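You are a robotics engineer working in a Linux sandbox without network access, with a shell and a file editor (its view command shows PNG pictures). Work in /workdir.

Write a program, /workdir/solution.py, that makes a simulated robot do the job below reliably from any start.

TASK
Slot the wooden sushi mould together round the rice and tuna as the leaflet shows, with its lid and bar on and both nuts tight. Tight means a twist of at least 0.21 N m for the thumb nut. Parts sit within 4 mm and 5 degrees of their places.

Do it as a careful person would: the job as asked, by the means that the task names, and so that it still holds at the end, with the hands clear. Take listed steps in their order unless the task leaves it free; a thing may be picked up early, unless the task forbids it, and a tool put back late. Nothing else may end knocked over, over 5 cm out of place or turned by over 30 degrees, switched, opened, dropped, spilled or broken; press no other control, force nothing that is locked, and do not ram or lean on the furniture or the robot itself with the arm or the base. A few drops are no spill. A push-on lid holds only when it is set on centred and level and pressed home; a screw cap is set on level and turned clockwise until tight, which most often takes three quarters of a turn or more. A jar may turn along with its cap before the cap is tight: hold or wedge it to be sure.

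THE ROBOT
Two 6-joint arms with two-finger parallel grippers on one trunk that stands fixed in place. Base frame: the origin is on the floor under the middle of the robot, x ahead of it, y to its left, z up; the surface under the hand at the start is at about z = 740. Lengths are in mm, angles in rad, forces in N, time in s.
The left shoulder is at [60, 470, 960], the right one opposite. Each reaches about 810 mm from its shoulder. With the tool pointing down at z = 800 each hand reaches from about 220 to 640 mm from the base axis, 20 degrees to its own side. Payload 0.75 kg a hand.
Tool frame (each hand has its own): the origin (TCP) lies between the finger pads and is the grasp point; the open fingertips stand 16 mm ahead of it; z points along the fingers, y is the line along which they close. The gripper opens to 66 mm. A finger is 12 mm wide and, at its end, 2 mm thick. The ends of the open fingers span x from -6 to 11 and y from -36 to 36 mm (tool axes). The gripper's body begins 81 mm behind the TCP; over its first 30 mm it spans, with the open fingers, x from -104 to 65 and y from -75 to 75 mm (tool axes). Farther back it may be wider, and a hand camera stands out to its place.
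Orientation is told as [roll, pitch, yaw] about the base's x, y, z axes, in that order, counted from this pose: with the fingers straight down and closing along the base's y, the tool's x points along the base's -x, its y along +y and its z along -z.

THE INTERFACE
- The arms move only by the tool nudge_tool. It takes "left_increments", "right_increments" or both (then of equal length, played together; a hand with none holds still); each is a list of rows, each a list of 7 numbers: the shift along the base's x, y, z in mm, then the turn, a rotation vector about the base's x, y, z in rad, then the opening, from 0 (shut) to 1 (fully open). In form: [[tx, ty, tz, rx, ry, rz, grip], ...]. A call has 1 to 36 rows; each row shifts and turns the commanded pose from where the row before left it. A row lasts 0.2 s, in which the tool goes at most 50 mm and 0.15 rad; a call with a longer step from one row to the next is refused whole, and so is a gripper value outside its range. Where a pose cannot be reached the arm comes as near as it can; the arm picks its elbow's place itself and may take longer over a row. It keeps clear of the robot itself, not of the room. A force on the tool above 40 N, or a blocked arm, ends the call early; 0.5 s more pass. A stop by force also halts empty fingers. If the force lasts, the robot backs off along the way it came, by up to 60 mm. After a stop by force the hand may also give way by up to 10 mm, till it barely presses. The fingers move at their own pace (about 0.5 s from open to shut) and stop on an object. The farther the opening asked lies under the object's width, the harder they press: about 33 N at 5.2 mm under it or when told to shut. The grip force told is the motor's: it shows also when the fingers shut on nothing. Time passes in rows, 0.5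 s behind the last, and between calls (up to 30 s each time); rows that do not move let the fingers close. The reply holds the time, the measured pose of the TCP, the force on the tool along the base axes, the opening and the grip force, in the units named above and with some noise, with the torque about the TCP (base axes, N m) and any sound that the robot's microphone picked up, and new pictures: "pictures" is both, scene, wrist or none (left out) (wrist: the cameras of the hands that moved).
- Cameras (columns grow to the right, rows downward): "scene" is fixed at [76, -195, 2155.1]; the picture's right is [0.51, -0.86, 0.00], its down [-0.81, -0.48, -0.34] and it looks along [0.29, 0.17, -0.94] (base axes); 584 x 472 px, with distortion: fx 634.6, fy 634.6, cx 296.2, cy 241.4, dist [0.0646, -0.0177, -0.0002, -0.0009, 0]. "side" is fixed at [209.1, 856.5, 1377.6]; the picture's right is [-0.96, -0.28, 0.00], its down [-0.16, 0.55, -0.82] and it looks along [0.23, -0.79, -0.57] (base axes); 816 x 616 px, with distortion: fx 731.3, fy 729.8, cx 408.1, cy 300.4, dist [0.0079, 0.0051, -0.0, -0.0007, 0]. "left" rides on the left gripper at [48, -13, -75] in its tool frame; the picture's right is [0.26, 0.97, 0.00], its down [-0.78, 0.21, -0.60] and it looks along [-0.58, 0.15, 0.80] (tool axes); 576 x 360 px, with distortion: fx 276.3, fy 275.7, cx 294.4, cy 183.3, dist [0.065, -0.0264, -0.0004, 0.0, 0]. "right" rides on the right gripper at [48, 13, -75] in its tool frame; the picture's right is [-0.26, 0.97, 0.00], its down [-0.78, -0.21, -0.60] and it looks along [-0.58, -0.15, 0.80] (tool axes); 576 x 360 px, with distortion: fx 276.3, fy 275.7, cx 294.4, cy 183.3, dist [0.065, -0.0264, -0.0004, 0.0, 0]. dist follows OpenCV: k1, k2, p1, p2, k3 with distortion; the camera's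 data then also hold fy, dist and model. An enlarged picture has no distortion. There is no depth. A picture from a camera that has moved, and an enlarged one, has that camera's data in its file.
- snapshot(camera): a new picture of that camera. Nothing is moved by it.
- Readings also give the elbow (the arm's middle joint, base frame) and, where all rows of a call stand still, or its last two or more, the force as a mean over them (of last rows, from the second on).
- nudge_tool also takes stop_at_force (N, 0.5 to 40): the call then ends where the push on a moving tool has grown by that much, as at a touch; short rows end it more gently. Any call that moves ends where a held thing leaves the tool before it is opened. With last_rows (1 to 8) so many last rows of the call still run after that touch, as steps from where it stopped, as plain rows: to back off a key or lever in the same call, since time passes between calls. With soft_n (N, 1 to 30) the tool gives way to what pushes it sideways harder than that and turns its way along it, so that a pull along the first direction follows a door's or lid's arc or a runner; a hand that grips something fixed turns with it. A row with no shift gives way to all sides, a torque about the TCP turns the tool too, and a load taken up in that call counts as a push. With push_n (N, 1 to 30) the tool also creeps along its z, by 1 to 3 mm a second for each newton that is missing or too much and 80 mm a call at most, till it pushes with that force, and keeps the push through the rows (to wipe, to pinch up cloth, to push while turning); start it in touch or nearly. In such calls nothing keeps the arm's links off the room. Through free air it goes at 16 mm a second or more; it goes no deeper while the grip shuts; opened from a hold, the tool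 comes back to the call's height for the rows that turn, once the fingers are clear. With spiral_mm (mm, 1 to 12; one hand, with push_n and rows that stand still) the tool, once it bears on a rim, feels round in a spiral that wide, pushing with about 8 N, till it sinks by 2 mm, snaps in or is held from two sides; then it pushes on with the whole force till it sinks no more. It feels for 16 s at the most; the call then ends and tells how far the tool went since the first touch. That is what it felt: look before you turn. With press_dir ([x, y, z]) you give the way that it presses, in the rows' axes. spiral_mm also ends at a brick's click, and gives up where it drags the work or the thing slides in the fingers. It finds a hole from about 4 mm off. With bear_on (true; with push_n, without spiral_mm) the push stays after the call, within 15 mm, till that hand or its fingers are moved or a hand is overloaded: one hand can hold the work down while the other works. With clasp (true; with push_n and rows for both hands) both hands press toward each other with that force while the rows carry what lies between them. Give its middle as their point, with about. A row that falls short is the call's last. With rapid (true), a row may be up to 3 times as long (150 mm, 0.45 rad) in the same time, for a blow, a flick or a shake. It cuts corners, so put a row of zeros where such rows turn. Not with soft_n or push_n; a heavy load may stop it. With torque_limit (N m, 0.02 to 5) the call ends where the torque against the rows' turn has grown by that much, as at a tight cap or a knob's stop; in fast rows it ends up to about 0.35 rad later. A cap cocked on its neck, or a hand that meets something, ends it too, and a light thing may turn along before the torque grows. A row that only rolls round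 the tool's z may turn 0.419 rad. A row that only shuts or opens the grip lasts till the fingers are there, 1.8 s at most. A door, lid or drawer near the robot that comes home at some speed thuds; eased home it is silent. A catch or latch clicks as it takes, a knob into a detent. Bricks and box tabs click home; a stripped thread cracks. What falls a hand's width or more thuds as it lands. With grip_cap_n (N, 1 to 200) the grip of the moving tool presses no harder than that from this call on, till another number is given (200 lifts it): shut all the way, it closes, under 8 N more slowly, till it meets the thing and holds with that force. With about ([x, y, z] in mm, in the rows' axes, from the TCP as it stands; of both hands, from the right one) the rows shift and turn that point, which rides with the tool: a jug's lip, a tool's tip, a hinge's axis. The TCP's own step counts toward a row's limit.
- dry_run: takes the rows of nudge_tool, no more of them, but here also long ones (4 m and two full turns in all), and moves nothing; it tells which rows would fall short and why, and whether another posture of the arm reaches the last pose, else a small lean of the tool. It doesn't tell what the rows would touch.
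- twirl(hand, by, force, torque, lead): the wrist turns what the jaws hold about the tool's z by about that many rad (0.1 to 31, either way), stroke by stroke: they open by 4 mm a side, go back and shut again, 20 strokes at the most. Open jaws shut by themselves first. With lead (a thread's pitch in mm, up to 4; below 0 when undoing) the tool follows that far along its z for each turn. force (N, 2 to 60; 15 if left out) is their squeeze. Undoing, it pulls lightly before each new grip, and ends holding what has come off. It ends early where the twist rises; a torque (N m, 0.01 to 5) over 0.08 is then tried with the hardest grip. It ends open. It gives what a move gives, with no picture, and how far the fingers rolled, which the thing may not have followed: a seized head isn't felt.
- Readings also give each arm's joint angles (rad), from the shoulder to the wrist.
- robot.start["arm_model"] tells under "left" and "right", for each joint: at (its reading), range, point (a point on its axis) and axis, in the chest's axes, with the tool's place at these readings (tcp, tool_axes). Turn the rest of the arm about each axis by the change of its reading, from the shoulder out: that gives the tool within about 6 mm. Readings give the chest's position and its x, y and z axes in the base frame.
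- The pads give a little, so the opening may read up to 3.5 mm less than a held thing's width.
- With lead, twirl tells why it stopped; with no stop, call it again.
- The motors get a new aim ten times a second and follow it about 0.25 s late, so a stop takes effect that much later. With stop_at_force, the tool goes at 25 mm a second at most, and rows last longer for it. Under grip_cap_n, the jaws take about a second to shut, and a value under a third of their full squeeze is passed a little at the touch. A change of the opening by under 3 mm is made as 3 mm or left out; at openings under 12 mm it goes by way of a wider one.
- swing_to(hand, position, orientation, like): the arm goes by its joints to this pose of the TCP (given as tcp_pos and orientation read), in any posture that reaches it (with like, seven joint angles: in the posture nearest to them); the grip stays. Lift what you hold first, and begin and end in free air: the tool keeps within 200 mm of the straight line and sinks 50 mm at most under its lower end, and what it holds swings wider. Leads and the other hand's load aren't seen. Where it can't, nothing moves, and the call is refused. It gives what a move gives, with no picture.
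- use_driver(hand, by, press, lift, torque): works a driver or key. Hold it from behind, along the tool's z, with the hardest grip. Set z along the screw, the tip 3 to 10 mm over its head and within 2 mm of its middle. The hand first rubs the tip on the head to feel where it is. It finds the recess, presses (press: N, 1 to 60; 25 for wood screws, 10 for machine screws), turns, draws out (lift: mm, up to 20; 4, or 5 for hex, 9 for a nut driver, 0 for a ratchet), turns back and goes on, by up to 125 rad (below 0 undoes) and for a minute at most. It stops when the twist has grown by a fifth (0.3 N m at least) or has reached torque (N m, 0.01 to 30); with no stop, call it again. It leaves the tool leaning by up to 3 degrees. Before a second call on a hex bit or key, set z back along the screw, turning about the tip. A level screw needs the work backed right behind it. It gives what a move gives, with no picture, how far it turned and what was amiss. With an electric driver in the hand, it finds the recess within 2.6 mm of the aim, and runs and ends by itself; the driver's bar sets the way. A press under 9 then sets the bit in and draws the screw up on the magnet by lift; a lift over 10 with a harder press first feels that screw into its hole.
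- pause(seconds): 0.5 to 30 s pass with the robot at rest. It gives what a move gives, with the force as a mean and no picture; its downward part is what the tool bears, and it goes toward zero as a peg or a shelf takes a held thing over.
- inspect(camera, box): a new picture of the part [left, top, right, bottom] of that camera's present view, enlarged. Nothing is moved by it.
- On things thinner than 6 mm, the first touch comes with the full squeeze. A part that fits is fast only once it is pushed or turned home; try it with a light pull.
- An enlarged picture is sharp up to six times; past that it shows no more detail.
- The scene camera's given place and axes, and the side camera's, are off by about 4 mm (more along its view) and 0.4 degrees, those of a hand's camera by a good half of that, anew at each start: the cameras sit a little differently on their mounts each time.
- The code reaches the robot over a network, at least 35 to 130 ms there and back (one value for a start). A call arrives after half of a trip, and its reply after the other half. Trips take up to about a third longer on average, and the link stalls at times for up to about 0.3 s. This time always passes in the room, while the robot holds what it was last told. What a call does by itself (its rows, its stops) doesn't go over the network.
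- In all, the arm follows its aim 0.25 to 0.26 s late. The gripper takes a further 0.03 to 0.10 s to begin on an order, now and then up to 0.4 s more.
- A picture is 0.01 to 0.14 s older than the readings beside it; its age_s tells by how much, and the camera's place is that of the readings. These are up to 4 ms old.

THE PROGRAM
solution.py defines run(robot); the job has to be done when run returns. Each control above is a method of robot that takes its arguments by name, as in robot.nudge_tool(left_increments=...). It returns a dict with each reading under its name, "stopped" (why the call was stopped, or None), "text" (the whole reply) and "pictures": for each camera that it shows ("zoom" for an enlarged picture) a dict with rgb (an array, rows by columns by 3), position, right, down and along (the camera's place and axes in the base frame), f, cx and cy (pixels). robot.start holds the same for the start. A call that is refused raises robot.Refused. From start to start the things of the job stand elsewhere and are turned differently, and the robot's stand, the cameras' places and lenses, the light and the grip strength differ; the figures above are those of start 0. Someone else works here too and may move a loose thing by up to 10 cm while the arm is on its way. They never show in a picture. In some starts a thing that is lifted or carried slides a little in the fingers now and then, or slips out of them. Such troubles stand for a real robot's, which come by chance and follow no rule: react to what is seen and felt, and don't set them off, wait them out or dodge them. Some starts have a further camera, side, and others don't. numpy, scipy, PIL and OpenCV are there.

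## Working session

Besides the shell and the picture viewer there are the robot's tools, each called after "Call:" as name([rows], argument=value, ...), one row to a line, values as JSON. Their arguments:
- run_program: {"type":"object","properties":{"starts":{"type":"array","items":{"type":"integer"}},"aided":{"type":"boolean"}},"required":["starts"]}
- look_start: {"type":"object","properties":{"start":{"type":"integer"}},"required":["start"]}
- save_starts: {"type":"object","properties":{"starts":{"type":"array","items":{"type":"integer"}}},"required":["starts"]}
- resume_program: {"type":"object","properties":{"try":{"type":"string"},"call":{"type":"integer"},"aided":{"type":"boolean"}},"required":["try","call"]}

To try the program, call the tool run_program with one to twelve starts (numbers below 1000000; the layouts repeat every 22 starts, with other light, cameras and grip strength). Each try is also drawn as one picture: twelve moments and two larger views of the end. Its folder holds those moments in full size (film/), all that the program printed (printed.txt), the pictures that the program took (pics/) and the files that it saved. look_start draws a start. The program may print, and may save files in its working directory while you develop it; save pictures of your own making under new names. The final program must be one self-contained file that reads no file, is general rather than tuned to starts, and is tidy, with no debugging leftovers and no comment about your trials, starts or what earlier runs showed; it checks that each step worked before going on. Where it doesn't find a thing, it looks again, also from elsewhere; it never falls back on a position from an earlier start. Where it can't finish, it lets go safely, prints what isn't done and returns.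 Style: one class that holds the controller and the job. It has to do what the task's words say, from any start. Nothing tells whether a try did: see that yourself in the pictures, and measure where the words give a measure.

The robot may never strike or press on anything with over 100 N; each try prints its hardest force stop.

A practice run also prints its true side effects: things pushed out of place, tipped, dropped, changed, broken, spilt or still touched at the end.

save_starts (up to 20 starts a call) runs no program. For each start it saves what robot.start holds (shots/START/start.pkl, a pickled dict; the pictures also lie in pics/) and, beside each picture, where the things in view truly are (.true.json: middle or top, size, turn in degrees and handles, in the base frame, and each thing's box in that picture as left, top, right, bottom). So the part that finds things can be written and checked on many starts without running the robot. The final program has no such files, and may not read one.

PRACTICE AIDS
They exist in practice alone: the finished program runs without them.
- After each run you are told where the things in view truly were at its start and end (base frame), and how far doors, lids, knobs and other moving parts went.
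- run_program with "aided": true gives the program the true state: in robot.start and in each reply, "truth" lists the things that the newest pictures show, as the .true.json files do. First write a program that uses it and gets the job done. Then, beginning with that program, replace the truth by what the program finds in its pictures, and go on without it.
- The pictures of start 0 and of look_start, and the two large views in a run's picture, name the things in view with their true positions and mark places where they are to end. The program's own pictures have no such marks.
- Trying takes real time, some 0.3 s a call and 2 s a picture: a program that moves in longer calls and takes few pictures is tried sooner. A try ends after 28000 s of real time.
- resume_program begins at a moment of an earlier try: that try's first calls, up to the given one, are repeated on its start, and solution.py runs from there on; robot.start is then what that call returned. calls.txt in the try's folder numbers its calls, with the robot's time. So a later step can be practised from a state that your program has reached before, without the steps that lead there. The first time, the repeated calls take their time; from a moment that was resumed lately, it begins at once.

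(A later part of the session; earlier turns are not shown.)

```bash
cd /workdir; sed -n 1,420p dev/main.py
```

```text
"""Slots the wooden sushi mould together round the rice and tuna, and screws its nuts tight."""
import collections
import contextlib
import functools
import itertools

import cv2
import numpy as np
from scipy.linalg import block_diag
from scipy.optimize import linprog
from scipy.spatial.transform import Rotation

X, Y, Z = np.eye(3)
SIGNS = np.array(list(itertools.product((-1, 1), repeat=3)))


class Record:
    """A few named values."""

    def __init__(self, **values):
        vars(self).update(values)


class Setback(Exception):
    """A step has not worked."""


# ------------------------------------------------------------------ poses (4 x 4, mm)

def pose(place=(0, 0, 0), turn=(0, 0, 0)):
    """The pose with this origin and this rotation vector or matrix."""
    out, turn = np.eye(4), np.array(turn, float)
    out[:3, :3] = turn if turn.ndim == 2 else cv2.Rodrigues(turn)[0]
    out[:3, 3] = place
    return out


def lifted(frame, rise):
    return pose(Z * rise) @ frame


def inverse(frame):
    return pose(-frame[:3, :3].T @ frame[:3, 3], frame[:3, :3].T)


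def rotvec(matrix):
    return Rotation.from_matrix(matrix[:3, :3]).as_rotvec()


def offset(start, end):
    """Shift and turn from one pose to another, in the axes of the first."""
    step = inverse(start) @ end
    return np.r_[step[:3, 3], rotvec(step)]


def moved(frame, step):
    """The pose after a shift and turn in its own axes."""
    return frame @ pose(step[:3], step[3:])


def carried(frame):
    """The matrix that takes small steps of a parent to those of this child frame."""
    back = frame[:3, :3].T
    return np.block([[back, back @ np.cross(frame[:3, 3], np.eye(3))], [np.zeros((3, 3)), back]])


def apply(frame, points):
    return np.asarray(points, float) @ frame[:3, :3].T + frame[:3, 3]


def norm(vectors):
    return np.linalg.norm(vectors, axis=-1)


def unit(vectors):
    return vectors / (norm(vectors)[..., None] + 1e-12)


def heading(vector):
    return np.arctan2(vector[1], vector[0])


def wrap(angle, period=2 * np.pi):
    return (angle + period / 2) % period - period / 2


def spread(shift, turn):
    """The covariance of a pose, from deviations in mm and degrees."""
    return np.diag(np.r_[np.ones(3) * shift, np.ones(3) * np.radians(turn)] ** 2)


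def bent(start, end, bends, count):
    """Points along curves from start to end; each row of bends tells how one of them bulges near either end."""
    share = np.linspace(0, 1, count)[:, None]
    bulges = np.c_[3 * share * (1 - share) ** 2, 3 * share ** 2 * (1 - share)]
    return start + share * (end - start) + bulges @ bends.reshape(-1, 2, 3)


def least(costs, scatter, random):
    """The numbers, within about this scatter of zero, that cost least; costs takes many rows of them at once."""
    middle = 0 * scatter
    for _ in range(6):
        tries = middle + scatter * random.standard_normal((120, len(scatter)))
        best = tries[np.argsort(costs(tries))[:15]]
        middle, scatter = best.mean(0), best.std(0) + 3
    return best[0]


# ------------------------------------------------------------------ solids and their edges

SPACING = 2.5


def strung(start, end):
    """Evenly spaced points between two ends."""
    count = max(1, round(norm(end - start) / SPACING))
    return start + np.outer((np.arange(count) + 0.5) / count, end - start)


def wedge(corners, bevel=0.0):
    """A convex six-sided piece, from its corners in the order of SIGNS."""
    planes, edges = {}, []
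    for axis, sign in itertools.product(range(3), (-1, 1)):
        face = corners[SIGNS[:, axis] == sign]
        normal = unit(np.cross(face[3] - face[0], face[2] - face[1]))
        normal *= np.sign(normal @ (face.mean(0) - corners.mean(0)))
        planes[axis, sign] = np.r_[normal, -normal @ face.mean(0)]
    for one, two in itertools.combinations(planes, 2):
        if one[0] != two[0]:
            start, end = corners[(SIGNS[:, one[0]] == one[1]) & (SIGNS[:, two[0]] == two[1])]
            trim = (bevel + 0.3) * unit(end - start)
            edges.append([[*point, *planes[one][:3], *planes[two][:3]] for point in strung(start + trim, end - trim)])
    return Record(planes=np.array(list(planes.values())), edges=edges, bevel=bevel, corners=corners, round=False)


def block(length, width, bottom, top, x=0.0, y=0.0, bevel=0.0):
    return wedge((x, y, (bottom + top) / 2) + SIGNS * (length, width, top - bottom) / 2, bevel)


def rod(diameter, bottom, top, x=0.0, bevel=0.0):
    """An upright cylinder."""
    count = max(16, round(np.pi * diameter / SPACING))
    angles = np.arange(count) * 2 * np.pi / count
    radials = np.c_[np.cos(angles), np.sin(angles), np.zeros(count)]
    sides = np.c_[radials, -diameter / 2 * np.cos(np.pi / count) - x * radials[:, 0]]
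    edges = [[[*(diameter / 2 * radial + (x, 0, height)), *end, *radial] for radial in arc]
             for height, end in ((bottom, -Z), (top, Z)) for arc in np.array_split(radials, 4)]
    return Record(planes=np.r_[sides, [[0, 0, -1, bottom], [0, 0, 1, -top]]], edges=edges, bevel=bevel,
                  corners=block(diameter, diameter, bottom, top, x).corners, round=True)


def clearance(model, points):
    """About how far each point lies outside the solid (below zero: inside)."""
    return np.min([(points @ piece.planes[:, :3].T + piece.planes[:, 3]).max(-1) for piece in model.pieces], 0)


def solid(pieces, holes=(), creased=True, rough=0.3):
    """A solid, with points along its edges and the normals of the two faces at each.

    Of a solid that is not creased only the silhouette shows in pictures. Its true edges may lie
    as far from these as it is rough.
    """
    model = Record(pieces=pieces, creased=creased, rough=rough)
    edges = [(edge, piece.bevel, index >= len(pieces)) for index, piece in enumerate([*pieces, *holes])
             for edge in piece.edges]
    rows = np.array([[*row, bevel, bore, number] for number, (edge, bevel, bore) in enumerate(edges) for row in edge])
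    points, first, second, bore = rows[:, :3], rows[:, 3:6], rows[:, 6:9], rows[:, 10] > 0
    probes = points + 0.2 * np.array([first - second, second - first, first + second])
    keep = (clearance(model, probes) > 0).all(0) | bore
    model.points, model.first, model.second = points[keep], first[keep], np.where(bore[:, None], -second, second)[keep]
    model.bevel, model.bore, model.edge = rows[keep, 9], bore[keep], rows[keep, 11].astype(int)
    corners = np.concatenate([piece.corners for piece in pieces])
    model.low, model.high = corners.min(0), corners.max(0)
    model.middle, model.size = (model.low + model.high) / 2, model.high - model.low
    model.box = model.middle + SIGNS * model.size / 2
    model.probes = np.concatenate([model.points[::max(3, len(model.points) // 300)],
                                   *(piece.corners for piece in pieces if not piece.round)])
    counts = (model.size / 5).clip(3, 10).astype(int)
    grid = np.array(list(itertools.product(*map(np.linspace, model.low, model.high, counts))))
    model.stuff = grid[clearance(model, grid) < 0.1]
    return model


def separation(one, two, frame):
    """About how far apart two solids are, up to 30 mm, given the second one's pose in the first."""
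    gap = 30.0
    if norm(apply(frame, two.middle) - one.middle) < (norm(one.size) + norm(two.size)) / 2 + gap:
        for model, points in ((one, apply(frame, two.probes)), (two, apply(inverse(frame), one.probes))):
            points = points[(np.abs(points - model.middle) < model.size / 2 + gap).all(1)]
            gap = clearance(model, points).min(initial=gap) if len(points) else gap
    return gap


def hides(model, eye, points, margin=0.0):
    """Which of the points the solid, grown by the margin, hides from the eye (all in its frame)."""
    hidden = np.zeros(len(points), bool)
    for piece in model.pieces:
        normals, levels = piece.planes[:, :3], piece.planes[:, 3] - margin + 0.3 * piece.bevel
        start, slope = points @ normals.T + levels, (eye - points) @ normals.T
        share = -start / np.where(np.abs(slope) < 1e-9, 1e-9, slope)
        entering = slope <= -1e-9
        hidden |= np.where(entering, share, 0).max(1) < np.where(entering, 1, share).min(1).clip(max=1)
    return hidden


def tops(model, frame, points):
    """The height of the solid, which has this pose, over each point; zero beside it."""
    found, feet = np.zeros(len(points)), apply(inverse(frame), points[:, :2] @ (X, Y))
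    for piece in model.pieces:
        slope = piece.planes[:, :3] @ frame[2, :3] + 1e-9
        heights = -(feet @ piece.planes[:, :3].T + piece.planes[:, 3]) / slope
        top = heights[:, slope > 0].min(1)
        found = np.maximum(found, top * (heights[:, slope < 0].max(1) < top))
    return found


def lie(frame):
    """The quarter turns about its length (0 to 3) in which a solid with this pose lies."""
    return round(np.arctan2(frame[2, 1], frame[2, 2]) / (np.pi / 2)) % 4


def leaning(frame):
    """By what angle a solid with this pose is off lying level on any of its sides."""
    return np.arccos(np.abs(frame[2, :3]).max().clip(max=1))


def level(model, place, turn, quarters=0):
    """The pose of a solid that lies level, with the middle of its underside at this place."""
    frame = pose(turn=X * quarters * np.pi / 2) @ pose(-model.middle)
    return pose(place, Z * turn) @ lifted(frame, -apply(frame, model.box)[:, 2].min())


def outline(model, eye):
    """The edges that face the eye, as rows of a point, the edge's direction, its number and its roughness."""
    sight = unit(eye - model.points)
    facing = np.c_[(sight * model.first).sum(1), (sight * model.second).sum(1)]
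    along, normal = unit(np.cross(model.first, model.second)), unit(model.first + model.second)
    grazing = unit(np.cross(along, sight))
    grazing *= np.sign((grazing * normal).sum(1))[:, None]
    rim = (facing.min(1) < 0.05) & ~model.bore
    normal = np.where(rim[:, None], grazing, normal)
    points = model.points + model.bevel[:, None] * (normal - model.first - model.second)
    keep = (np.where(model.bore, facing[:, 0], facing.max(1)) > 0.05) & (rim | model.creased)
    parts = [np.c_[points, along, model.edge, normal][keep]]
    for piece in model.pieces:
        middle, half = piece.corners.mean(0), np.ptp(piece.corners, axis=0) / 2
        away = norm((eye - middle)[:2])
        for side in (-1, 1) if piece.round and away > 1.2 * half[0] else ():
            radial = pose(turn=Z * (heading(eye - middle) + side * np.arccos(half[0] / away)))[:3, 0]
            flank, reach = middle + half[0] * radial, Z * (half[2] - piece.bevel - 0.5)
            number = model.edge.max() + len(parts)
            parts.append([[*point, *Z, number, *radial] for point in strung(flank - reach, flank + reach)])
    rows = np.concatenate(parts)
    rows = rows[~hides(model, eye, rows[:, :3] + 0.3 * rows[:, 7:], -0.1), :7]
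    return np.c_[rows, np.full(len(rows), model.rough)]


# ------------------------------------------------------------------ finding a solid's edges in a picture

def picture_frame(picture):
    axes = np.c_[picture['right'], picture['down'], picture['along']]
    return pose(picture['position'], Rotation.from_matrix(axes).as_matrix())


def make_view(picture):
    """An undistorted picture as log brightness and two colour differences, so that edges count by contrast."""
    mixing = np.array([[0.58, 0.58, 0.58], [1.2, -1.2, 0], [0.7, 0.7, -1.4]], np.float32)
    image = cv2.GaussianBlur(np.log(picture['rgb'].astype(np.float32) + 25) @ mixing.T, (0, 0), 0.9)
    return Record(rgb=picture['rgb'], image=image, frame=picture_frame(picture), f=picture['f'],
                  centre=np.array([picture['cx'], picture['cy']]), size=np.array(image.shape[1::-1]))


def project(view, points):
    """Pixels of points given in the camera's frame."""
    return view.f * points[..., :2] / np.maximum(points[..., 2:], 1e-3) + view.centre


def in_picture(view, points, border=3):
    pixels = project(view, points)
    return (points[..., 2] > 20) & ((pixels > border) & (pixels < view.size - 1 - border)).all(-1)


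def sample(image, pixels):
    flat = pixels.astype(np.float32).reshape(len(pixels), -1, 2)
    values = cv2.remap(image, flat[..., 0], flat[..., 1], cv2.INTER_LINEAR, borderMode=cv2.BORDER_REPLICATE)
    return values.reshape(pixels.shape[:-1] + image.shape[2:])


def crossings(view, frame, edges):
    """Pixels of edge points, a stride across the edge at each, and the strides that a step of the solid moves it."""
    points, along = edges[:, :3], edges[:, 3:6]
    seen = apply(frame, points)
    pixels = project(view, seen)
    across = unit(project(view, apply(frame, points + 0.1 * along)) - pixels)[:, ::-1] * (-1, 1)
    slope = np.c_[across * view.f, -((pixels - view.centre) * across).sum(1)] / seen[:, 2:] @ frame[:3, :3]
    stride = (edges[:, 7:] * view.f / seen[:, 2:]).clip(1)
    return pixels, across * stride, np.c_[slope, np.cross(points, slope)] / stride


def edge_strengths(view, pixels, across, steps):
    """How clearly (0 to 1) an edge of the expected direction lies at each step across."""
    lines = pixels[:, None] + steps[None, :, None] * across[:, None]
    aside = across[:, None, ::-1] * (-2.5, 2.5)
    one, two, three = (np.gradient(sample(view.image, lines + side * aside), 0.5, axis=1) for side in (-1, 0, 1))
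    power = ((one + two + three) ** 2).sum(2)
    peak = (power > np.roll(power, 1, 1)) & (power >= np.roll(power, -1, 1))
    peak[:, [0, -1]] = False
    agreed = np.maximum((one * three).sum(2), 0)
    rival = cv2.dilate(agreed, np.ones((1, 21)))
    return peak * agreed / (agreed + 0.025 ** 2 + 0.1 * rival)


def fit_edges(view, frames, edges, doubt, random):
    """Fits the poses of solids in the camera's frame, given guesses and their joint covariance.

    Many guesses climb to ever sharper edges at once, and the best is refined. The result tells the
    poses, their covariance, and for each solid the share of its edges that the picture bears out.
    """
    guesses, firmness = frames, np.linalg.inv(doubt)
    owner = np.concatenate([np.full(len(each), index) for index, each in enumerate(edges)])
    fellows = np.concatenate([np.bincount(number)[number] for number in (each[:, 6].astype(int) for each in edges)])
    rough = np.concatenate([each[:, 7] * view.f / apply(frame, each[:, :3])[:, 2]
                            for frame, each in zip(frames, edges)])
    noise, share = 0.6 ** 2 + fellows * rough.clip(0.3, 1) ** 2, 1 / np.sqrt(fellows)
    rows, blur = np.arange(len(owner)), 100.0
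    for scatter in (1.0, 0.3, 0.0):
        pixels, across, jacobians = zip(*(crossings(view, frame, each) for frame, each in zip(frames, edges)))
        pixels, across, jacobian = np.concatenate(pixels), np.concatenate(across), block_diag(*jacobians)
        blur = min(blur / 4, np.percentile(np.sqrt(((jacobian @ doubt) * jacobian).sum(1)), 90))
        reach = round(3 * blur) + 4
        steps = np.arange(-reach, reach + 0.1, 0.5)
        strength = edge_strengths(view, pixels, across, steps)
        home = np.concatenate([offset(frame, guess) for frame, guess in zip(frames, guesses)])
        count = int(min(15 * blur ** 2, 400)) if scatter and blur > 0.8 else 1
        tries = scatter * random.standard_normal((count, len(home))) @ np.linalg.cholesky(doubt).T
        tries[0] = 0
        gain = np.linalg.inv(0.6 * (jacobian.T / noise) @ jacobian + firmness)
        for width in [each for each in (8.0, 4.0, 2.0) if each < blur] + [1.2, 0.8]:
            kernel = np.exp(-0.5 * ((steps[:, None] - steps) / width) ** 2)
            mass = strength @ kernel
            pull = ((strength * steps) @ kernel - mass * steps) / (mass + 0.25) / noise[:, None]
            for _ in range(5):
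                index = (2 * (tries @ jacobian.T + reach) + 0.5).astype(int).clip(0, len(steps) - 1)
                tries += (pull[rows, index] @ jacobian - (tries - home) @ firmness) @ gain
        found = mass[rows, index].clip(max=1)
        best = np.argmax(found @ share - 0.25 * (((tries - home) @ firmness) * (tries - home)).sum(1))
        frames = [moved(frame, step) for frame, step in zip(frames, tries[best].reshape(-1, 6))]
    found = found[best]
    return Record(frames=frames, support=np.bincount(owner, found * share) / np.bincount(owner, share),
                  doubt=np.linalg.inv((jacobian.T * (found / (found + 0.25) / noise)) @ jacobian + firmness),
                  found=found, pixels=pixels)


# ------------------------------------------------------------------ finding a solid anywhere on the table

TABLE, CELL = 740.0, 2.0
GRID = np.stack(np.meshgrid(np.arange(170, 800, CELL), np.arange(-650, 650, CELL)), -1)


def from_above(view, frame, image, height):
    """A picture's values over the cells of the table, for what lies at this height; zero outside it."""
    points = apply(inverse(frame), np.dstack([GRID, np.full(GRID.shape[:2], TABLE + height)]))
    return (sample(image.astype(np.float32), project(view, points)).T * in_picture(view, points, 0).T).T


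def over(cells, points):
    """The values of a map of the table under these points."""
    return sample(cells, (points[..., :2] - GRID[0, 0]) / CELL)


def widened(relief, reach):
    """A map of heights with all on it grown by so many mm."""
    return cv2.dilate(relief, cv2.getStructuringElement(cv2.MORPH_ELLIPSE, (2 * round(reach / CELL) + 1,) * 2))


def settle(model, places, turns, relief, random):
    """The poses in which a solid comes to rest on a map of heights, from these turns and places of its middle."""
    def heights(matrices):
        points = (np.r_[model.probes[::2], model.stuff] - model.middle) @ matrices.transpose(0, 2, 1)
        return (over(relief, points + places[:, None]) - points[..., 2]).max(1)

    lowest = heights(turns)
    for size in np.geomspace(0.15, 0.005, 50):
        tries = Rotation.from_rotvec(size * random.standard_normal(places.shape) * (1, 1, 0)).as_matrix() @ turns
        reached = heights(tries)
        turns, lowest = np.where((reached < lowest)[:, None, None], tries, turns), np.minimum(reached, lowest)
    middles = [pose((*place[:2], height), turn) for place, height, turn in zip(places, lowest, turns)]
    return np.array(middles) @ pose(-model.middle)


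def likeness(view, frame, free, colour):
    """How much (0 to 1) each pixel has this colour, which is told against that of the table in the free pixels."""
    cells = from_above(view, frame, view.image, 0)[(from_above(view, frame, free, 0) > 0.9) & (GRID[..., 0] < 700)]
    if len(cells) < 100:
        return 0 * free
    table = np.median(cells[cells[:, 2] >= np.percentile(cells[:, 2], 90) - 0.25], 0)
    leeway = np.array([0.2, 0.025, 0.06]) + 0.2 * np.abs(colour)
    return 1 / (1 + (((view.image - table - colour) / leeway) ** 2).mean(2)) ** 2


def blots(cells, length, width, rounded):
    """Where the map is high inside an outline of this size and low round it, as (score, x, y, turn), best first."""
    half = np.hypot(length, width) / 2 + 10
    x, y = np.meshgrid(*[np.arange(-(half // CELL), half // CELL + 1) * CELL] * 2)
    turns = np.linspace(0, np.pi, 1 if rounded else int(np.clip(2 * length / min(width, 20), 12, 60)), endpoint=False)
    scores = []
    for turn in turns:
        along, across = x * np.cos(turn) + y * np.sin(turn), y * np.cos(turn) - x * np.sin(turn)
        ends = (np.hypot(x, y) if rounded else abs(along)) - length / 2
        flanks = ends if rounded else abs(across) - width / 2
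        outside = np.maximum(ends, flanks)
        rim = (outside > 1) & (outside < 9)
        inner, *outer = (mask / mask.sum() for mask in (outside < -1, rim & (ends >= flanks), rim & (flanks >= ends)))
        scores.append(cv2.filter2D(cells, -1, inner - 0.3 * outer[0] - 0.5 * outer[1], borderType=cv2.BORDER_CONSTANT))
    best, turn, found = np.max(scores, 0).ravel(), turns[np.argmax(scores, 0)].ravel(), []
    places = GRID.reshape(-1, 2) @ (1, 1j)
    while len(found) < 3 and best.max() > 0.05:
        index = best.argmax()
        found.append((best[index], places[index].real, places[index].imag, turn[index]))
        away = (places - places[index]) * np.exp(-1j * turn[index])
```

```bash
cd /workdir; sed -n 420,800p dev/main.py
```

```text
        away = (places - places[index]) * np.exp(-1j * turn[index])
        best[(abs(away.real) < length / 2 + 8) & (abs(away.imag) < width / 2 + 12)] = 0
    return found


# ------------------------------------------------------------------ the parts (origin under the middle, x lengthwise)

POST, STUD_TOP = 126.0, 132.0


def slotted(length, slot, slot_side):
    """A wall with two cross slots, cut from above (slot_side 1) or from below (-1)."""
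    spine, teeth = ((0, 24.5), (24.5, 50)) if slot_side > 0 else ((25.5, 50), (0, 25.5))
    tooth = length / 2 - slot - 6.6
    return solid([block(length, 12, *spine), block(2 * slot - 13.2, 12, *teeth)]
                 + [block(tooth, 12, *teeth, x=side * (length - tooth) / 2) for side in (-1, 1)])


def mould_base():
    pieces = [block(290, 130, 0, 2), block(288, 127, 2, 19.8, bevel=1.5), block(159, 49, 17, 28, bevel=1.5)]
    for side in (-1, 1):
        pieces += [block(120, 10, 17, 27.5, y=43 * side, bevel=1.5), block(28, 80, 17, 27.3, x=POST * side, bevel=1),
                   rod(17, 27.3, 96, POST * side), rod(8, 96, STUD_TOP, POST * side, bevel=1)]
    return solid(pieces)


def food(width):
    return {'rice': solid([block(155, width - 0.5, 0, 24, bevel=5)], creased=False, rough=1.0),
            'tuna': solid([block(76, width, 0, 11, bevel=2)], rough=0.4)}


SQUEEZED = food(44.4)
MODELS = {
    'base': mould_base(),
    **food(46),
    'long wall': slotted(220, 86, 1),
    'end wall': slotted(110, 31, -1),
    'lid': solid([block(157, 48, 0, 14, bevel=1.5), block(70, 24, 11, 32, bevel=1.5)]),
    'bar': solid([block(290, 26, 0, 14)], [rod(9.6, 0, 14, POST * side) for side in (-1, 1)]),
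    'nut': solid([rod(24, 0, 5), rod(30, 3.8, 14.8), rod(28.2, 10, 16)], [rod(8.4, 0, 16)]),
    'board': solid([block(800, 300, 0, 9, bevel=2)]),
}
CLIPS = {kind: solid([block(12, 6, 0, 6, x=span * x, y=9.5 * y) for x, y, _ in SIGNS[::2]])
         for kind, span in (('long wall', 55), ('end wall', 47))}
# How a part looks from above, largest first: its colour against the table's, the height of its widest face,
# and the turns about its length (in quarters) in which it may lie.
LOOKS = {kind: Record(colour=np.array(colour), top=top, lies=lies) for kind, (colour, top, lies) in {
    'board': ((-0.7, -0.27, -0.57), 9, [0]), 'base': ((0.45, -0.11, -0.13), 20, [0]),
    'bar': ((-0.58, 0.09, -0.05), 14, [0, 1]), 'rice': ((0.75, -0.22, -0.44), 24, [0, 1]),
    'lid': ((0.3, -0.1, -0.08), 14, [0, 2, 1, 3]), 'long wall': ((0.55, -0.12, -0.17), 50, [0, 1, 3]),
    'end wall': ((-0.04, 0.14, 0.14), 50, [0, 1, 3]), 'tuna': ((-0.65, 0.75, 0), 11, [0]),
    'nut': ((-0.85, 0.06, 0.7), 16, [0, 2, 1, 3])}.items()}
# Where the fingers take an upright part: how far from its middle at most, and what counts as far; its width
# there, the lowest place for their tips and the top; and how hard they squeeze (N). A part that has fallen
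# over is taken by its body, so far aside that the other hand can take it from there.
HOLDS = {kind: Record(**dict(zip(('reach', 'lever', 'width', 'low', 'top', 'squeeze', 'body', 'aside'), values)))
         for kind, values in {
             'rice': (20, 6, 46, 9, 24, 4, 24, 25), 'tuna': (12, 20, 46, 2.5, 11, 4, 11, 20),
             'long wall': (60, 15, 12, 40, 50, 200, 50, 40), 'end wall': (36, 7, 12, 35, 50, 200, 50, 17),
             'lid': (24, 20, 24, 19, 32, 200, 14, 50), 'bar': (120, 15, 26, 3, 14, 200, 14, 40),
             'nut': (0, 1, 30, 4, 16, 200, 16, 0)}.items()}


def seat_at(kind, place, entry, fit, slack=8.0, lead=(0, 0, 25), spin=0.0, floor=0.0, clear=0):
    """A part's place on the base.

    It comes by way of lead and is aligned within fit while it is clear of all; at the height of entry it
    begins to go in, and it has to end within slack. The fingertips stay above the floor.
    """
    return Record(kind=kind, goal=pose(place, Z * spin), entry=entry, hover=max(entry, clear) + 4, fit=fit,
                  slack=slack, lead=np.array(lead), floor=floor, threaded=False)


# The leaflet's steps, in their order.
SEATS = [seat_at('rice', (0, 0, 28), 0, 0.9, 1.8),
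         *[seat_at('tuna', (38.8 * side, 0, 52), 0, 0.9, 2.2, (8 * side, 0, 25)) for side in (1, -1)],
         *[seat_at('long wall', (0, 31 * side, 20), 8, 0.7, 2.2, lead=(0, 12 * side, 40), floor=64.5)
           for side in (1, -1)],
         *[seat_at('end wall', (86 * side, 0, 20), 25, 0.8, spin=np.pi / 2, floor=66, clear=50) for side in (-1, 1)],
         seat_at('lid', (0, 0, 63), 7, 0.8, 3.0),
         seat_at('bar', (0, 0, 96), 36, 0.7),
         *[seat_at('nut', (POST * side, 0, 117), 15, 0.7) for side in (-1, 1)]]
# How far down a nut is screwed, the wrist's roll to each side in a stroke, and a roll that covers one of its knurls.
THREAD, STROKE, KNURL = 7.0, 2.7, 0.48
# The twists (N m) at which a nut has come down, counts as tight if it stands them thrice, and counts as tight at once.
# The last two lie above the 0.21 that is asked for, as the readings include the wrist's friction.
SNUG, FIRM, TIGHT = 0.15, 0.27, 0.32
# What it costs to put a part down and take it anew, beside the costs of awkward grasps.
DETOUR = 6.0
# The shares of a part's edges that pictures have to bear out for it to count as found, and for the search to end.
FAIR, SURE = 0.5, 0.64
# How many setbacks in one step end the job.
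PATIENCE = 6
# How a part may shift unseen: lying on the table and when let go (in its own axes), and held (in the hand's).
NUDGED, SETTLED, SLID = spread((7, 7, 1), (1, 1, 4)), spread(4, 3), spread((5, 0.5, 5), (1, 7, 1))
# How a wall may stand in its slots, about a guess at its height.
SLOTTED = spread((1, 0.7, 2), (0.7, 2, 0.4))
# How the base may slide on the table while a part is worked into it.
JOLTED = spread((2.5, 2.5, 0), (0, 0, 0.8))
# The table under the board, with the leaflet leaning behind it (in the board's frame).
DESK = solid([block(1600, 1000, -40, 0),
              wedge(np.array([[230 * x, 400 if y > 0 else 270 + 100 * z, 135 + 135 * z] for x, y, z in SIGNS], float))])
# The robot's own deck, the room's wall to its right, and the shelf over the back of the table.
DECK = solid([block(500, 1200, 600, 825, x=-65)])
ROOM = solid([block(1200, 100, 700, 1400, x=300, y=-705)])
SHELF = solid([block(400, 1400, 1380, 1411, x=745)])


# ------------------------------------------------------------------ the arms

DOWN = np.diag([-1.0, 1.0, -1.0])
JOINTS = [0, 1, 3, 4, 5, 6]
FULL_GAP = 66.0
# How far each joint trails its command for friction and for weight, and the run it needs to slide evenly (rad).
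FRICTION, SAG, RUN_UP = np.array([2.3, 14, 7.3, 2.7, 3.8, 2.2]) / 1000, np.array([0, 20, 7.5, 0, 1, 0]) / 1000, 0.012
# What the model of the arm's errors leaves unexplained.
WANDER = spread(0.6, 0.15)
FINGERTIP = np.array([3.8, 0.0, 15.7])
# Sections through a finger: tool z, least and greatest x, inner and outer face beyond half the gap.
FINGER = np.array([[15.7, -1.2, 8.7, 0.0, 1.8], [-22, -14.0, 15.9, 3.4, 19.2],
                   [-50, -24, 29, 6, 28], [-81, -27, 26, 6, 28]])
HAND_BODY = solid([block(70, 150, -115, -81, x=-10), block(70, 44, -150, -83, x=-69),
                   block(30, 54, -112, -81, x=50), block(70, 54, -215, -115, x=-5)])
LINK = solid([block(90, 100, -45, 345)])
# The wrist in the tool's frame, how far from the shoulder it may go, and the elbow's least bend.
WRIST, STRETCH, LEAST_BEND = np.array([0, 0, -199.7]), 592.0, 0.31
# How much wider than a part the fingers open to take it, and to let it go.
OPENING, RELEASE = 16, 5


@functools.lru_cache(maxsize=None)
def fingers(gap, blunt=0.0):
    """Both fingers at this opening, less so many mm of the tips, which may brush what is near."""
    sections = FINGER.copy()
    sections[0] += blunt * (FINGER[1] - FINGER[0]) / (FINGER[0, 0] - FINGER[1, 0])
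    return solid([wedge(np.array([[ends[z][1 + x], side * (gap / 2 + ends[z][3 + y]), ends[z][0]]
                                  for x, y, z in SIGNS.clip(0)]))
                  for ends in zip(sections, sections[1:]) for side in (-1, 1)], creased=False)


def pinch(place, spin, pitch, roll=0.0):
    """A hand from above with its TCP at this place; pitch turns it about its closing line, roll across that."""
    return pose(place, Z * spin) @ pose(turn=X * roll) @ pose(turn=Y * pitch) @ pose(turn=DOWN)


def rank(part):
    return list(LOOKS).index(part.name)


def spins(kind):
    """The turns about its upright that leave a part looking the same."""
    count = 16 if kind == 'nut' else 2
    return np.arange(count) * 2 * np.pi / count


@functools.lru_cache(maxsize=None)
def grasps(kind, quarters=0):
    """Ways to take a part that lies so: the hand's pose in its frame before and after the fingers square it."""
    hold, found = HOLDS[kind], []
    pitches, rolls = np.linspace(-0.75, 0.75, 11), (0, -0.1, 0.1, -0.2, 0.2, -0.3, 0.3, -0.45, 0.45)
    frame, width, top, turns = np.eye(4), hold.width, hold.top, spins(kind)
    lows = {hold.low, top - 5.5 if 'wall' in kind else hold.low}
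    shifts = np.unique(np.linspace(-hold.reach, hold.reach, 9))
    if quarters:
        width, top = np.roll((round(MODELS[kind].size[1]), hold.body), quarters).tolist()
        frame = pose(Z * hold.body / 2, -X * quarters * np.pi / 2) @ pose(-Z * top / 2)
        lows, shifts = {max(top - 16, 3), top - 6}, {0, -hold.aside, hold.aside, -hold.reach, hold.reach}
        turns = (0, np.pi) if quarters % 2 else turns
    elif kind == 'nut':
        pitches, rolls = np.linspace(-1.5, 1.5, 21), (0,)
    for spin, pitch, roll, shift, low in itertools.product(turns, pitches, rolls, shifts, lows):
        height, tips = low + 2.5 * abs(pitch) + abs(roll) * (width + OPENING) / 2, FINGERTIP
        if roll and height + abs(roll) * width / 2 > top - 2:
            continue
        if kind == 'nut' and not quarters:
            height, tips = 9.5, FINGERTIP * (min(abs(pitch) / 0.3, 1), 0, 1) - 5.5 * Z
        askew, square = (frame @ pinch((shift, 0, height), spin, pitch, each) @ pose(-tips) for each in (roll, 0))
        cost = 4 * pitch ** 2 + 15 * abs(roll) + abs(shift) / hold.lever + 9 * (low > min(lows))
        found += [Record(askew=askew, square=square, pitch=pitch, roll=roll, width=width, quarters=quarters,
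                         aside=abs(shift) >= hold.aside, gap=width + opening, cost=cost + OPENING - opening)
                  for opening in ((OPENING,) if roll else (OPENING, OPENING // 2))]
    return found


def within_reach(hand):
    """A hand's pose in its shoulder's frame, shifted level as far as the arm's length demands."""
    wrist = apply(hand, WRIST)
    excess = norm(wrist[:2]) - np.sqrt(max(STRETCH ** 2 - wrist[2] ** 2, 0))
    return pose(-max(excess, 0) * unit(wrist * (1, 1, 0))) @ hand


def forward(chain, angles):
    """The tool's pose, its steps per joint turn (in its own axes), and the joints' places."""
    frame, axes, places = np.eye(4), [], []
    for axis, point, turn in zip(chain.axes, chain.points, angles - chain.home):
        axes.append(frame[:3, :3] @ axis)
        places.append(apply(frame, point))
        rotation = cv2.Rodrigues(axis * turn)[0]
        frame = frame @ pose(point - rotation @ point, rotation)
    frame, axes, places = frame @ chain.tool, np.array(axes), np.array(places)
    return frame, np.r_[(np.cross(axes, frame[:3, 3] - places) @ frame[:3, :3]).T, (axes @ frame[:3, :3]).T], places


def solve(chain, frame, angles=None):
    """The joint angles that bring the tool to the pose, or as near as they can."""
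    angles = (chain.home if angles is None else angles).copy()
    scale = np.repeat((1.0, 200.0), 3)
    for _ in range(40):
        reached, jacobian, _ = forward(chain, angles)
        jacobian = jacobian * scale[:, None]
        step = np.linalg.solve(jacobian.T @ jacobian + np.eye(6), jacobian.T @ (offset(reached, frame) * scale))
        angles += step * min(1.0, 0.4 / (np.abs(step).max() + 1e-12))
        angles[2] = max(angles[2], chain.limits[2, 0])
        if np.abs(step).max() < 1e-5:
            break
    angles[5] = wrap(angles[5])
    return angles


# ------------------------------------------------------------------ the controller and the job

class MouldBuilder:
    """Assembles the sushi mould.

    One Kalman filter holds the poses of all parts and cameras and the errors of the arms' joints.
    Every picture corrects it through the parts' edges, and every move is planned from it.
    """

    def __init__(self, robot):
        self.robot, self.reply = robot, robot.start
        self.random = np.random.default_rng(0)
        self.state, self.doubt = np.zeros(0), np.zeros((0, 0))
        self.lost = [self.add_node(kind, None, np.eye(4), spread(0, 0), model=MODELS[kind], seat=None, done=False,
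                                   doubtful=False, failures=0)
                     for kind in LOOKS for _ in range(max(1, sum(seat.kind == kind for seat in SEATS)))]
        self.parts, self.clips, (self.board, self.base) = [], [], self.lost[:2]
        self.calibrated, self.tries = False, collections.Counter()
        self.board.rest, self.base.rest = pose(turn=-Z * np.pi / 2), pose(turn=Z * np.pi / 2)
        self.left, self.right = self.arms = [self.add_arm(name) for name in ('left', 'right')]
        self.scene = self.add_camera('scene', None, spread((3, 3, 6), 0.3))

    # -------------------------------------------------------------- what is known

    def add_unknowns(self, doubt):
        slot = slice(len(self.state), len(self.state) + len(doubt))
        self.state, self.doubt = np.r_[self.state, np.zeros(len(doubt))], np.pad(self.doubt, (0, len(doubt)))
        self.doubt[slot, slot] = doubt
        return slot

    def add_node(self, name, parent, rest, doubt, **more):
        return Record(slot=self.add_unknowns(doubt), name=name, parent=parent, rest=rest, chain=None, **more)

    def add_camera(self, name, arm, doubt):
        lens = make_view(self.robot.start['pictures'][name])
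        lens.image = lens.rgb = None
        return self.add_node(name, arm, inverse(arm.reading) @ lens.frame if arm else lens.frame, doubt, lens=lens)

    def add_arm(self, name):
        model = self.reply['arm_model'][name]
        home, points, axes, limits = (np.array(model[key])[JOINTS] for key in ('at', 'point', 'axis', 'range'))
        shoulder = points[1]
        stand = self.add_node('stand', None, pose(shoulder + self.reply['chest position']), spread(4, 0.4))
        arm = self.add_node(name, stand, np.eye(4), WANDER, side=np.sign(shoulder[1]), grip=1.0, held=None, grasp=None)
        tool = pose(model['tcp'] - shoulder, Rotation.from_matrix(np.transpose(model['tool_axes'])).as_matrix())
        arm.chain = Record(home=home, points=points - shoulder, axes=unit(axes), limits=limits, tool=tool)
        arm.bias = self.add_unknowns(np.diag([0.02, 0.02, 0.02, 0.05, 0.05, 0.04]) ** 2)
        self.read(arm)
        arm.shoulder = stand.rest[:3, 3]
        arm.trim, arm.anchored_trim, arm.way = -SAG, -SAG, np.ones(6)
        self.lose_track(arm)
        arm.camera = self.add_camera(name, arm, spread(2.2, 0.25))
        return arm

    def read(self, arm):
        """Takes over the arm's readings from the last reply."""
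        turn = Rotation.from_euler('xyz', self.reply[arm.name + '_orientation']).as_matrix()
        arm.reading = pose(self.reply[arm.name + '_tcp_pos'], turn @ DOWN)
        arm.gap = self.reply[arm.name + '_finger_gap']
        arm.angles = solve(arm.chain, inverse(arm.parent.rest) @ arm.reading,
                           np.array(self.reply[arm.name + '_joint angles'])[JOINTS])

    def locate(self, node):
        """A node's pose, and how it steps (in its own axes) with each unknown."""
        if node is None:
            return np.eye(4), np.zeros((6, len(self.state)))
        frame, steps = self.locate(node.parent)
        if node.chain:
            tool, jacobian, _ = forward(node.chain, node.angles + self.state[node.bias])
            frame, steps = frame @ tool, carried(tool) @ steps
            steps[:, node.bias] += jacobian
        own = moved(node.rest, self.state[node.slot])
        steps = carried(own) @ steps
        steps[:, node.slot] += np.eye(6)
        return frame @ own, steps

    def where(self, node):
        return self.locate(node)[0]

    def relation(self, one, two):
        """The second node's pose in the frame of the first, and its steps."""
        (first, first_steps), (second, second_steps) = self.locate(one), self.locate(two)
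        frame = inverse(first) @ second
        return frame, second_steps - carried(frame) @ first_steps

    def loosen(self, node, doubt):
        self.doubt[node.slot, node.slot] += doubt

    def jolt(self, share=1.0):
        """Allows for the base's sliding on the table, and its parts' shifting, while something is worked into it."""
        self.loosen(self.base, JOLTED * share)
        for part in self.parts:
            self.loosen(part, SETTLED / 100 * share * part.done)

    def attach(self, part, parent):
        """From now on the part moves with this parent."""
        change = np.eye(len(self.state))
        part.rest, change[part.slot] = self.relation(parent, part)
        part.parent, self.state[part.slot] = parent, 0
        self.doubt = change @ self.doubt @ change.T

    def place(self, part, parent, frame, doubt):
        """Forgets where the part was, and takes it to have this pose on this parent."""
        part.parent, part.rest, self.state[part.slot] = parent, frame, 0
        self.doubt[part.slot] = self.doubt[:, part.slot] = 0
        self.loosen(part, doubt)

    def relations(self, camera, parts):
        frames, steps = zip(*(self.relation(camera, part) for part in parts))
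        return frames, np.concatenate(steps)

    def correct(self, camera, parts, fit, doubt):
        """Takes fitted poses into the filter; doubt is what the fit started from."""
        steps, before = self.relations(camera, parts)[1], self.state
        gain = self.doubt @ steps.T @ np.linalg.inv(doubt)
        for _ in range(3):
            miss = np.concatenate([offset(*pair) for pair in zip(self.relations(camera, parts)[0], fit.frames)])
            self.state = before + gain @ (miss + steps @ (self.state - before))
        doubt = self.doubt + gain @ (fit.doubt - doubt) @ gain.T
        self.doubt = (doubt + doubt.T) / 2

    # -------------------------------------------------------------- looking

    def arm_solids(self, arm, angles=None, jaws=None):
        """The fingers, the hand's body, the forearm and the upper arm as (solid, pose), now or at these readings."""
        stand = self.where(arm.parent)
        tool, _, places = forward(arm.chain, (arm.angles if angles is None else angles) + self.state[arm.bias])
        hand, places = stand @ moved(tool, self.state[arm.slot]), apply(stand, places)
        solids = [(jaws or fingers(round(arm.gap)), hand), (HAND_BODY, hand)]
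        for start, end in (places[[2, 4]], places[[1, 2]]):
            along = unit(end - start)
            side = unit(np.cross(along, Z) + 1e-6 * Y)
            solids.append((LINK, pose(start, np.c_[np.cross(side, along), side, along])))
        return solids

    def blockers(self, camera):
        """What may hide an edge from this camera: (owner, solid, inverse pose, margin)."""
        found = [(part, part.model, self.where(part), -0.2) for part in self.parts if part is not self.board]
        found += [(camera, SHELF, np.eye(4), 0)] * (camera is self.scene)
        for arm in self.arms:
            solids = self.arm_solids(arm)
            found += [(arm, *solids[0], 1.2)] if arm is camera.parent else [(arm, *each, 4.0) for each in solids]
        return [(owner, model, inverse(frame), margin) for owner, model, frame, margin in found]

    def in_view(self, view, camera, part, edges, blockers):
        """Which of these points of the part lie in the picture, with nothing in front of them."""
        points, frame = apply(self.where(part), edges[:, :3]), self.where(camera)
        shown, points = in_picture(view, apply(inverse(frame), points)), points + 2 * unit(frame[:3, 3] - points)
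        for owner, model, back, margin in blockers:
            if owner is not part:
                shown[shown] = ~hides(model, apply(back, frame[:3, 3]), apply(back, points[shown]), margin)
        return shown

    def visible_edges(self, view, camera, part, blockers):
        """The part's edges that this picture should show, some pixels apart."""
        frame = self.relation(camera, part)[0]
        edges = outline(part.model, inverse(frame)[:3, 3])
        edges = edges[self.in_view(view, camera, part, edges, blockers)]
        ends = [project(view, apply(frame, edges[:, :3] + reach * edges[:, 3:6])) for reach in (0, SPACING)]
        return edges[np.diff(np.cumsum(norm(ends[1] - ends[0])) // 5, prepend=0) > 0]

    def whole_edges(self, view, camera, part):
```

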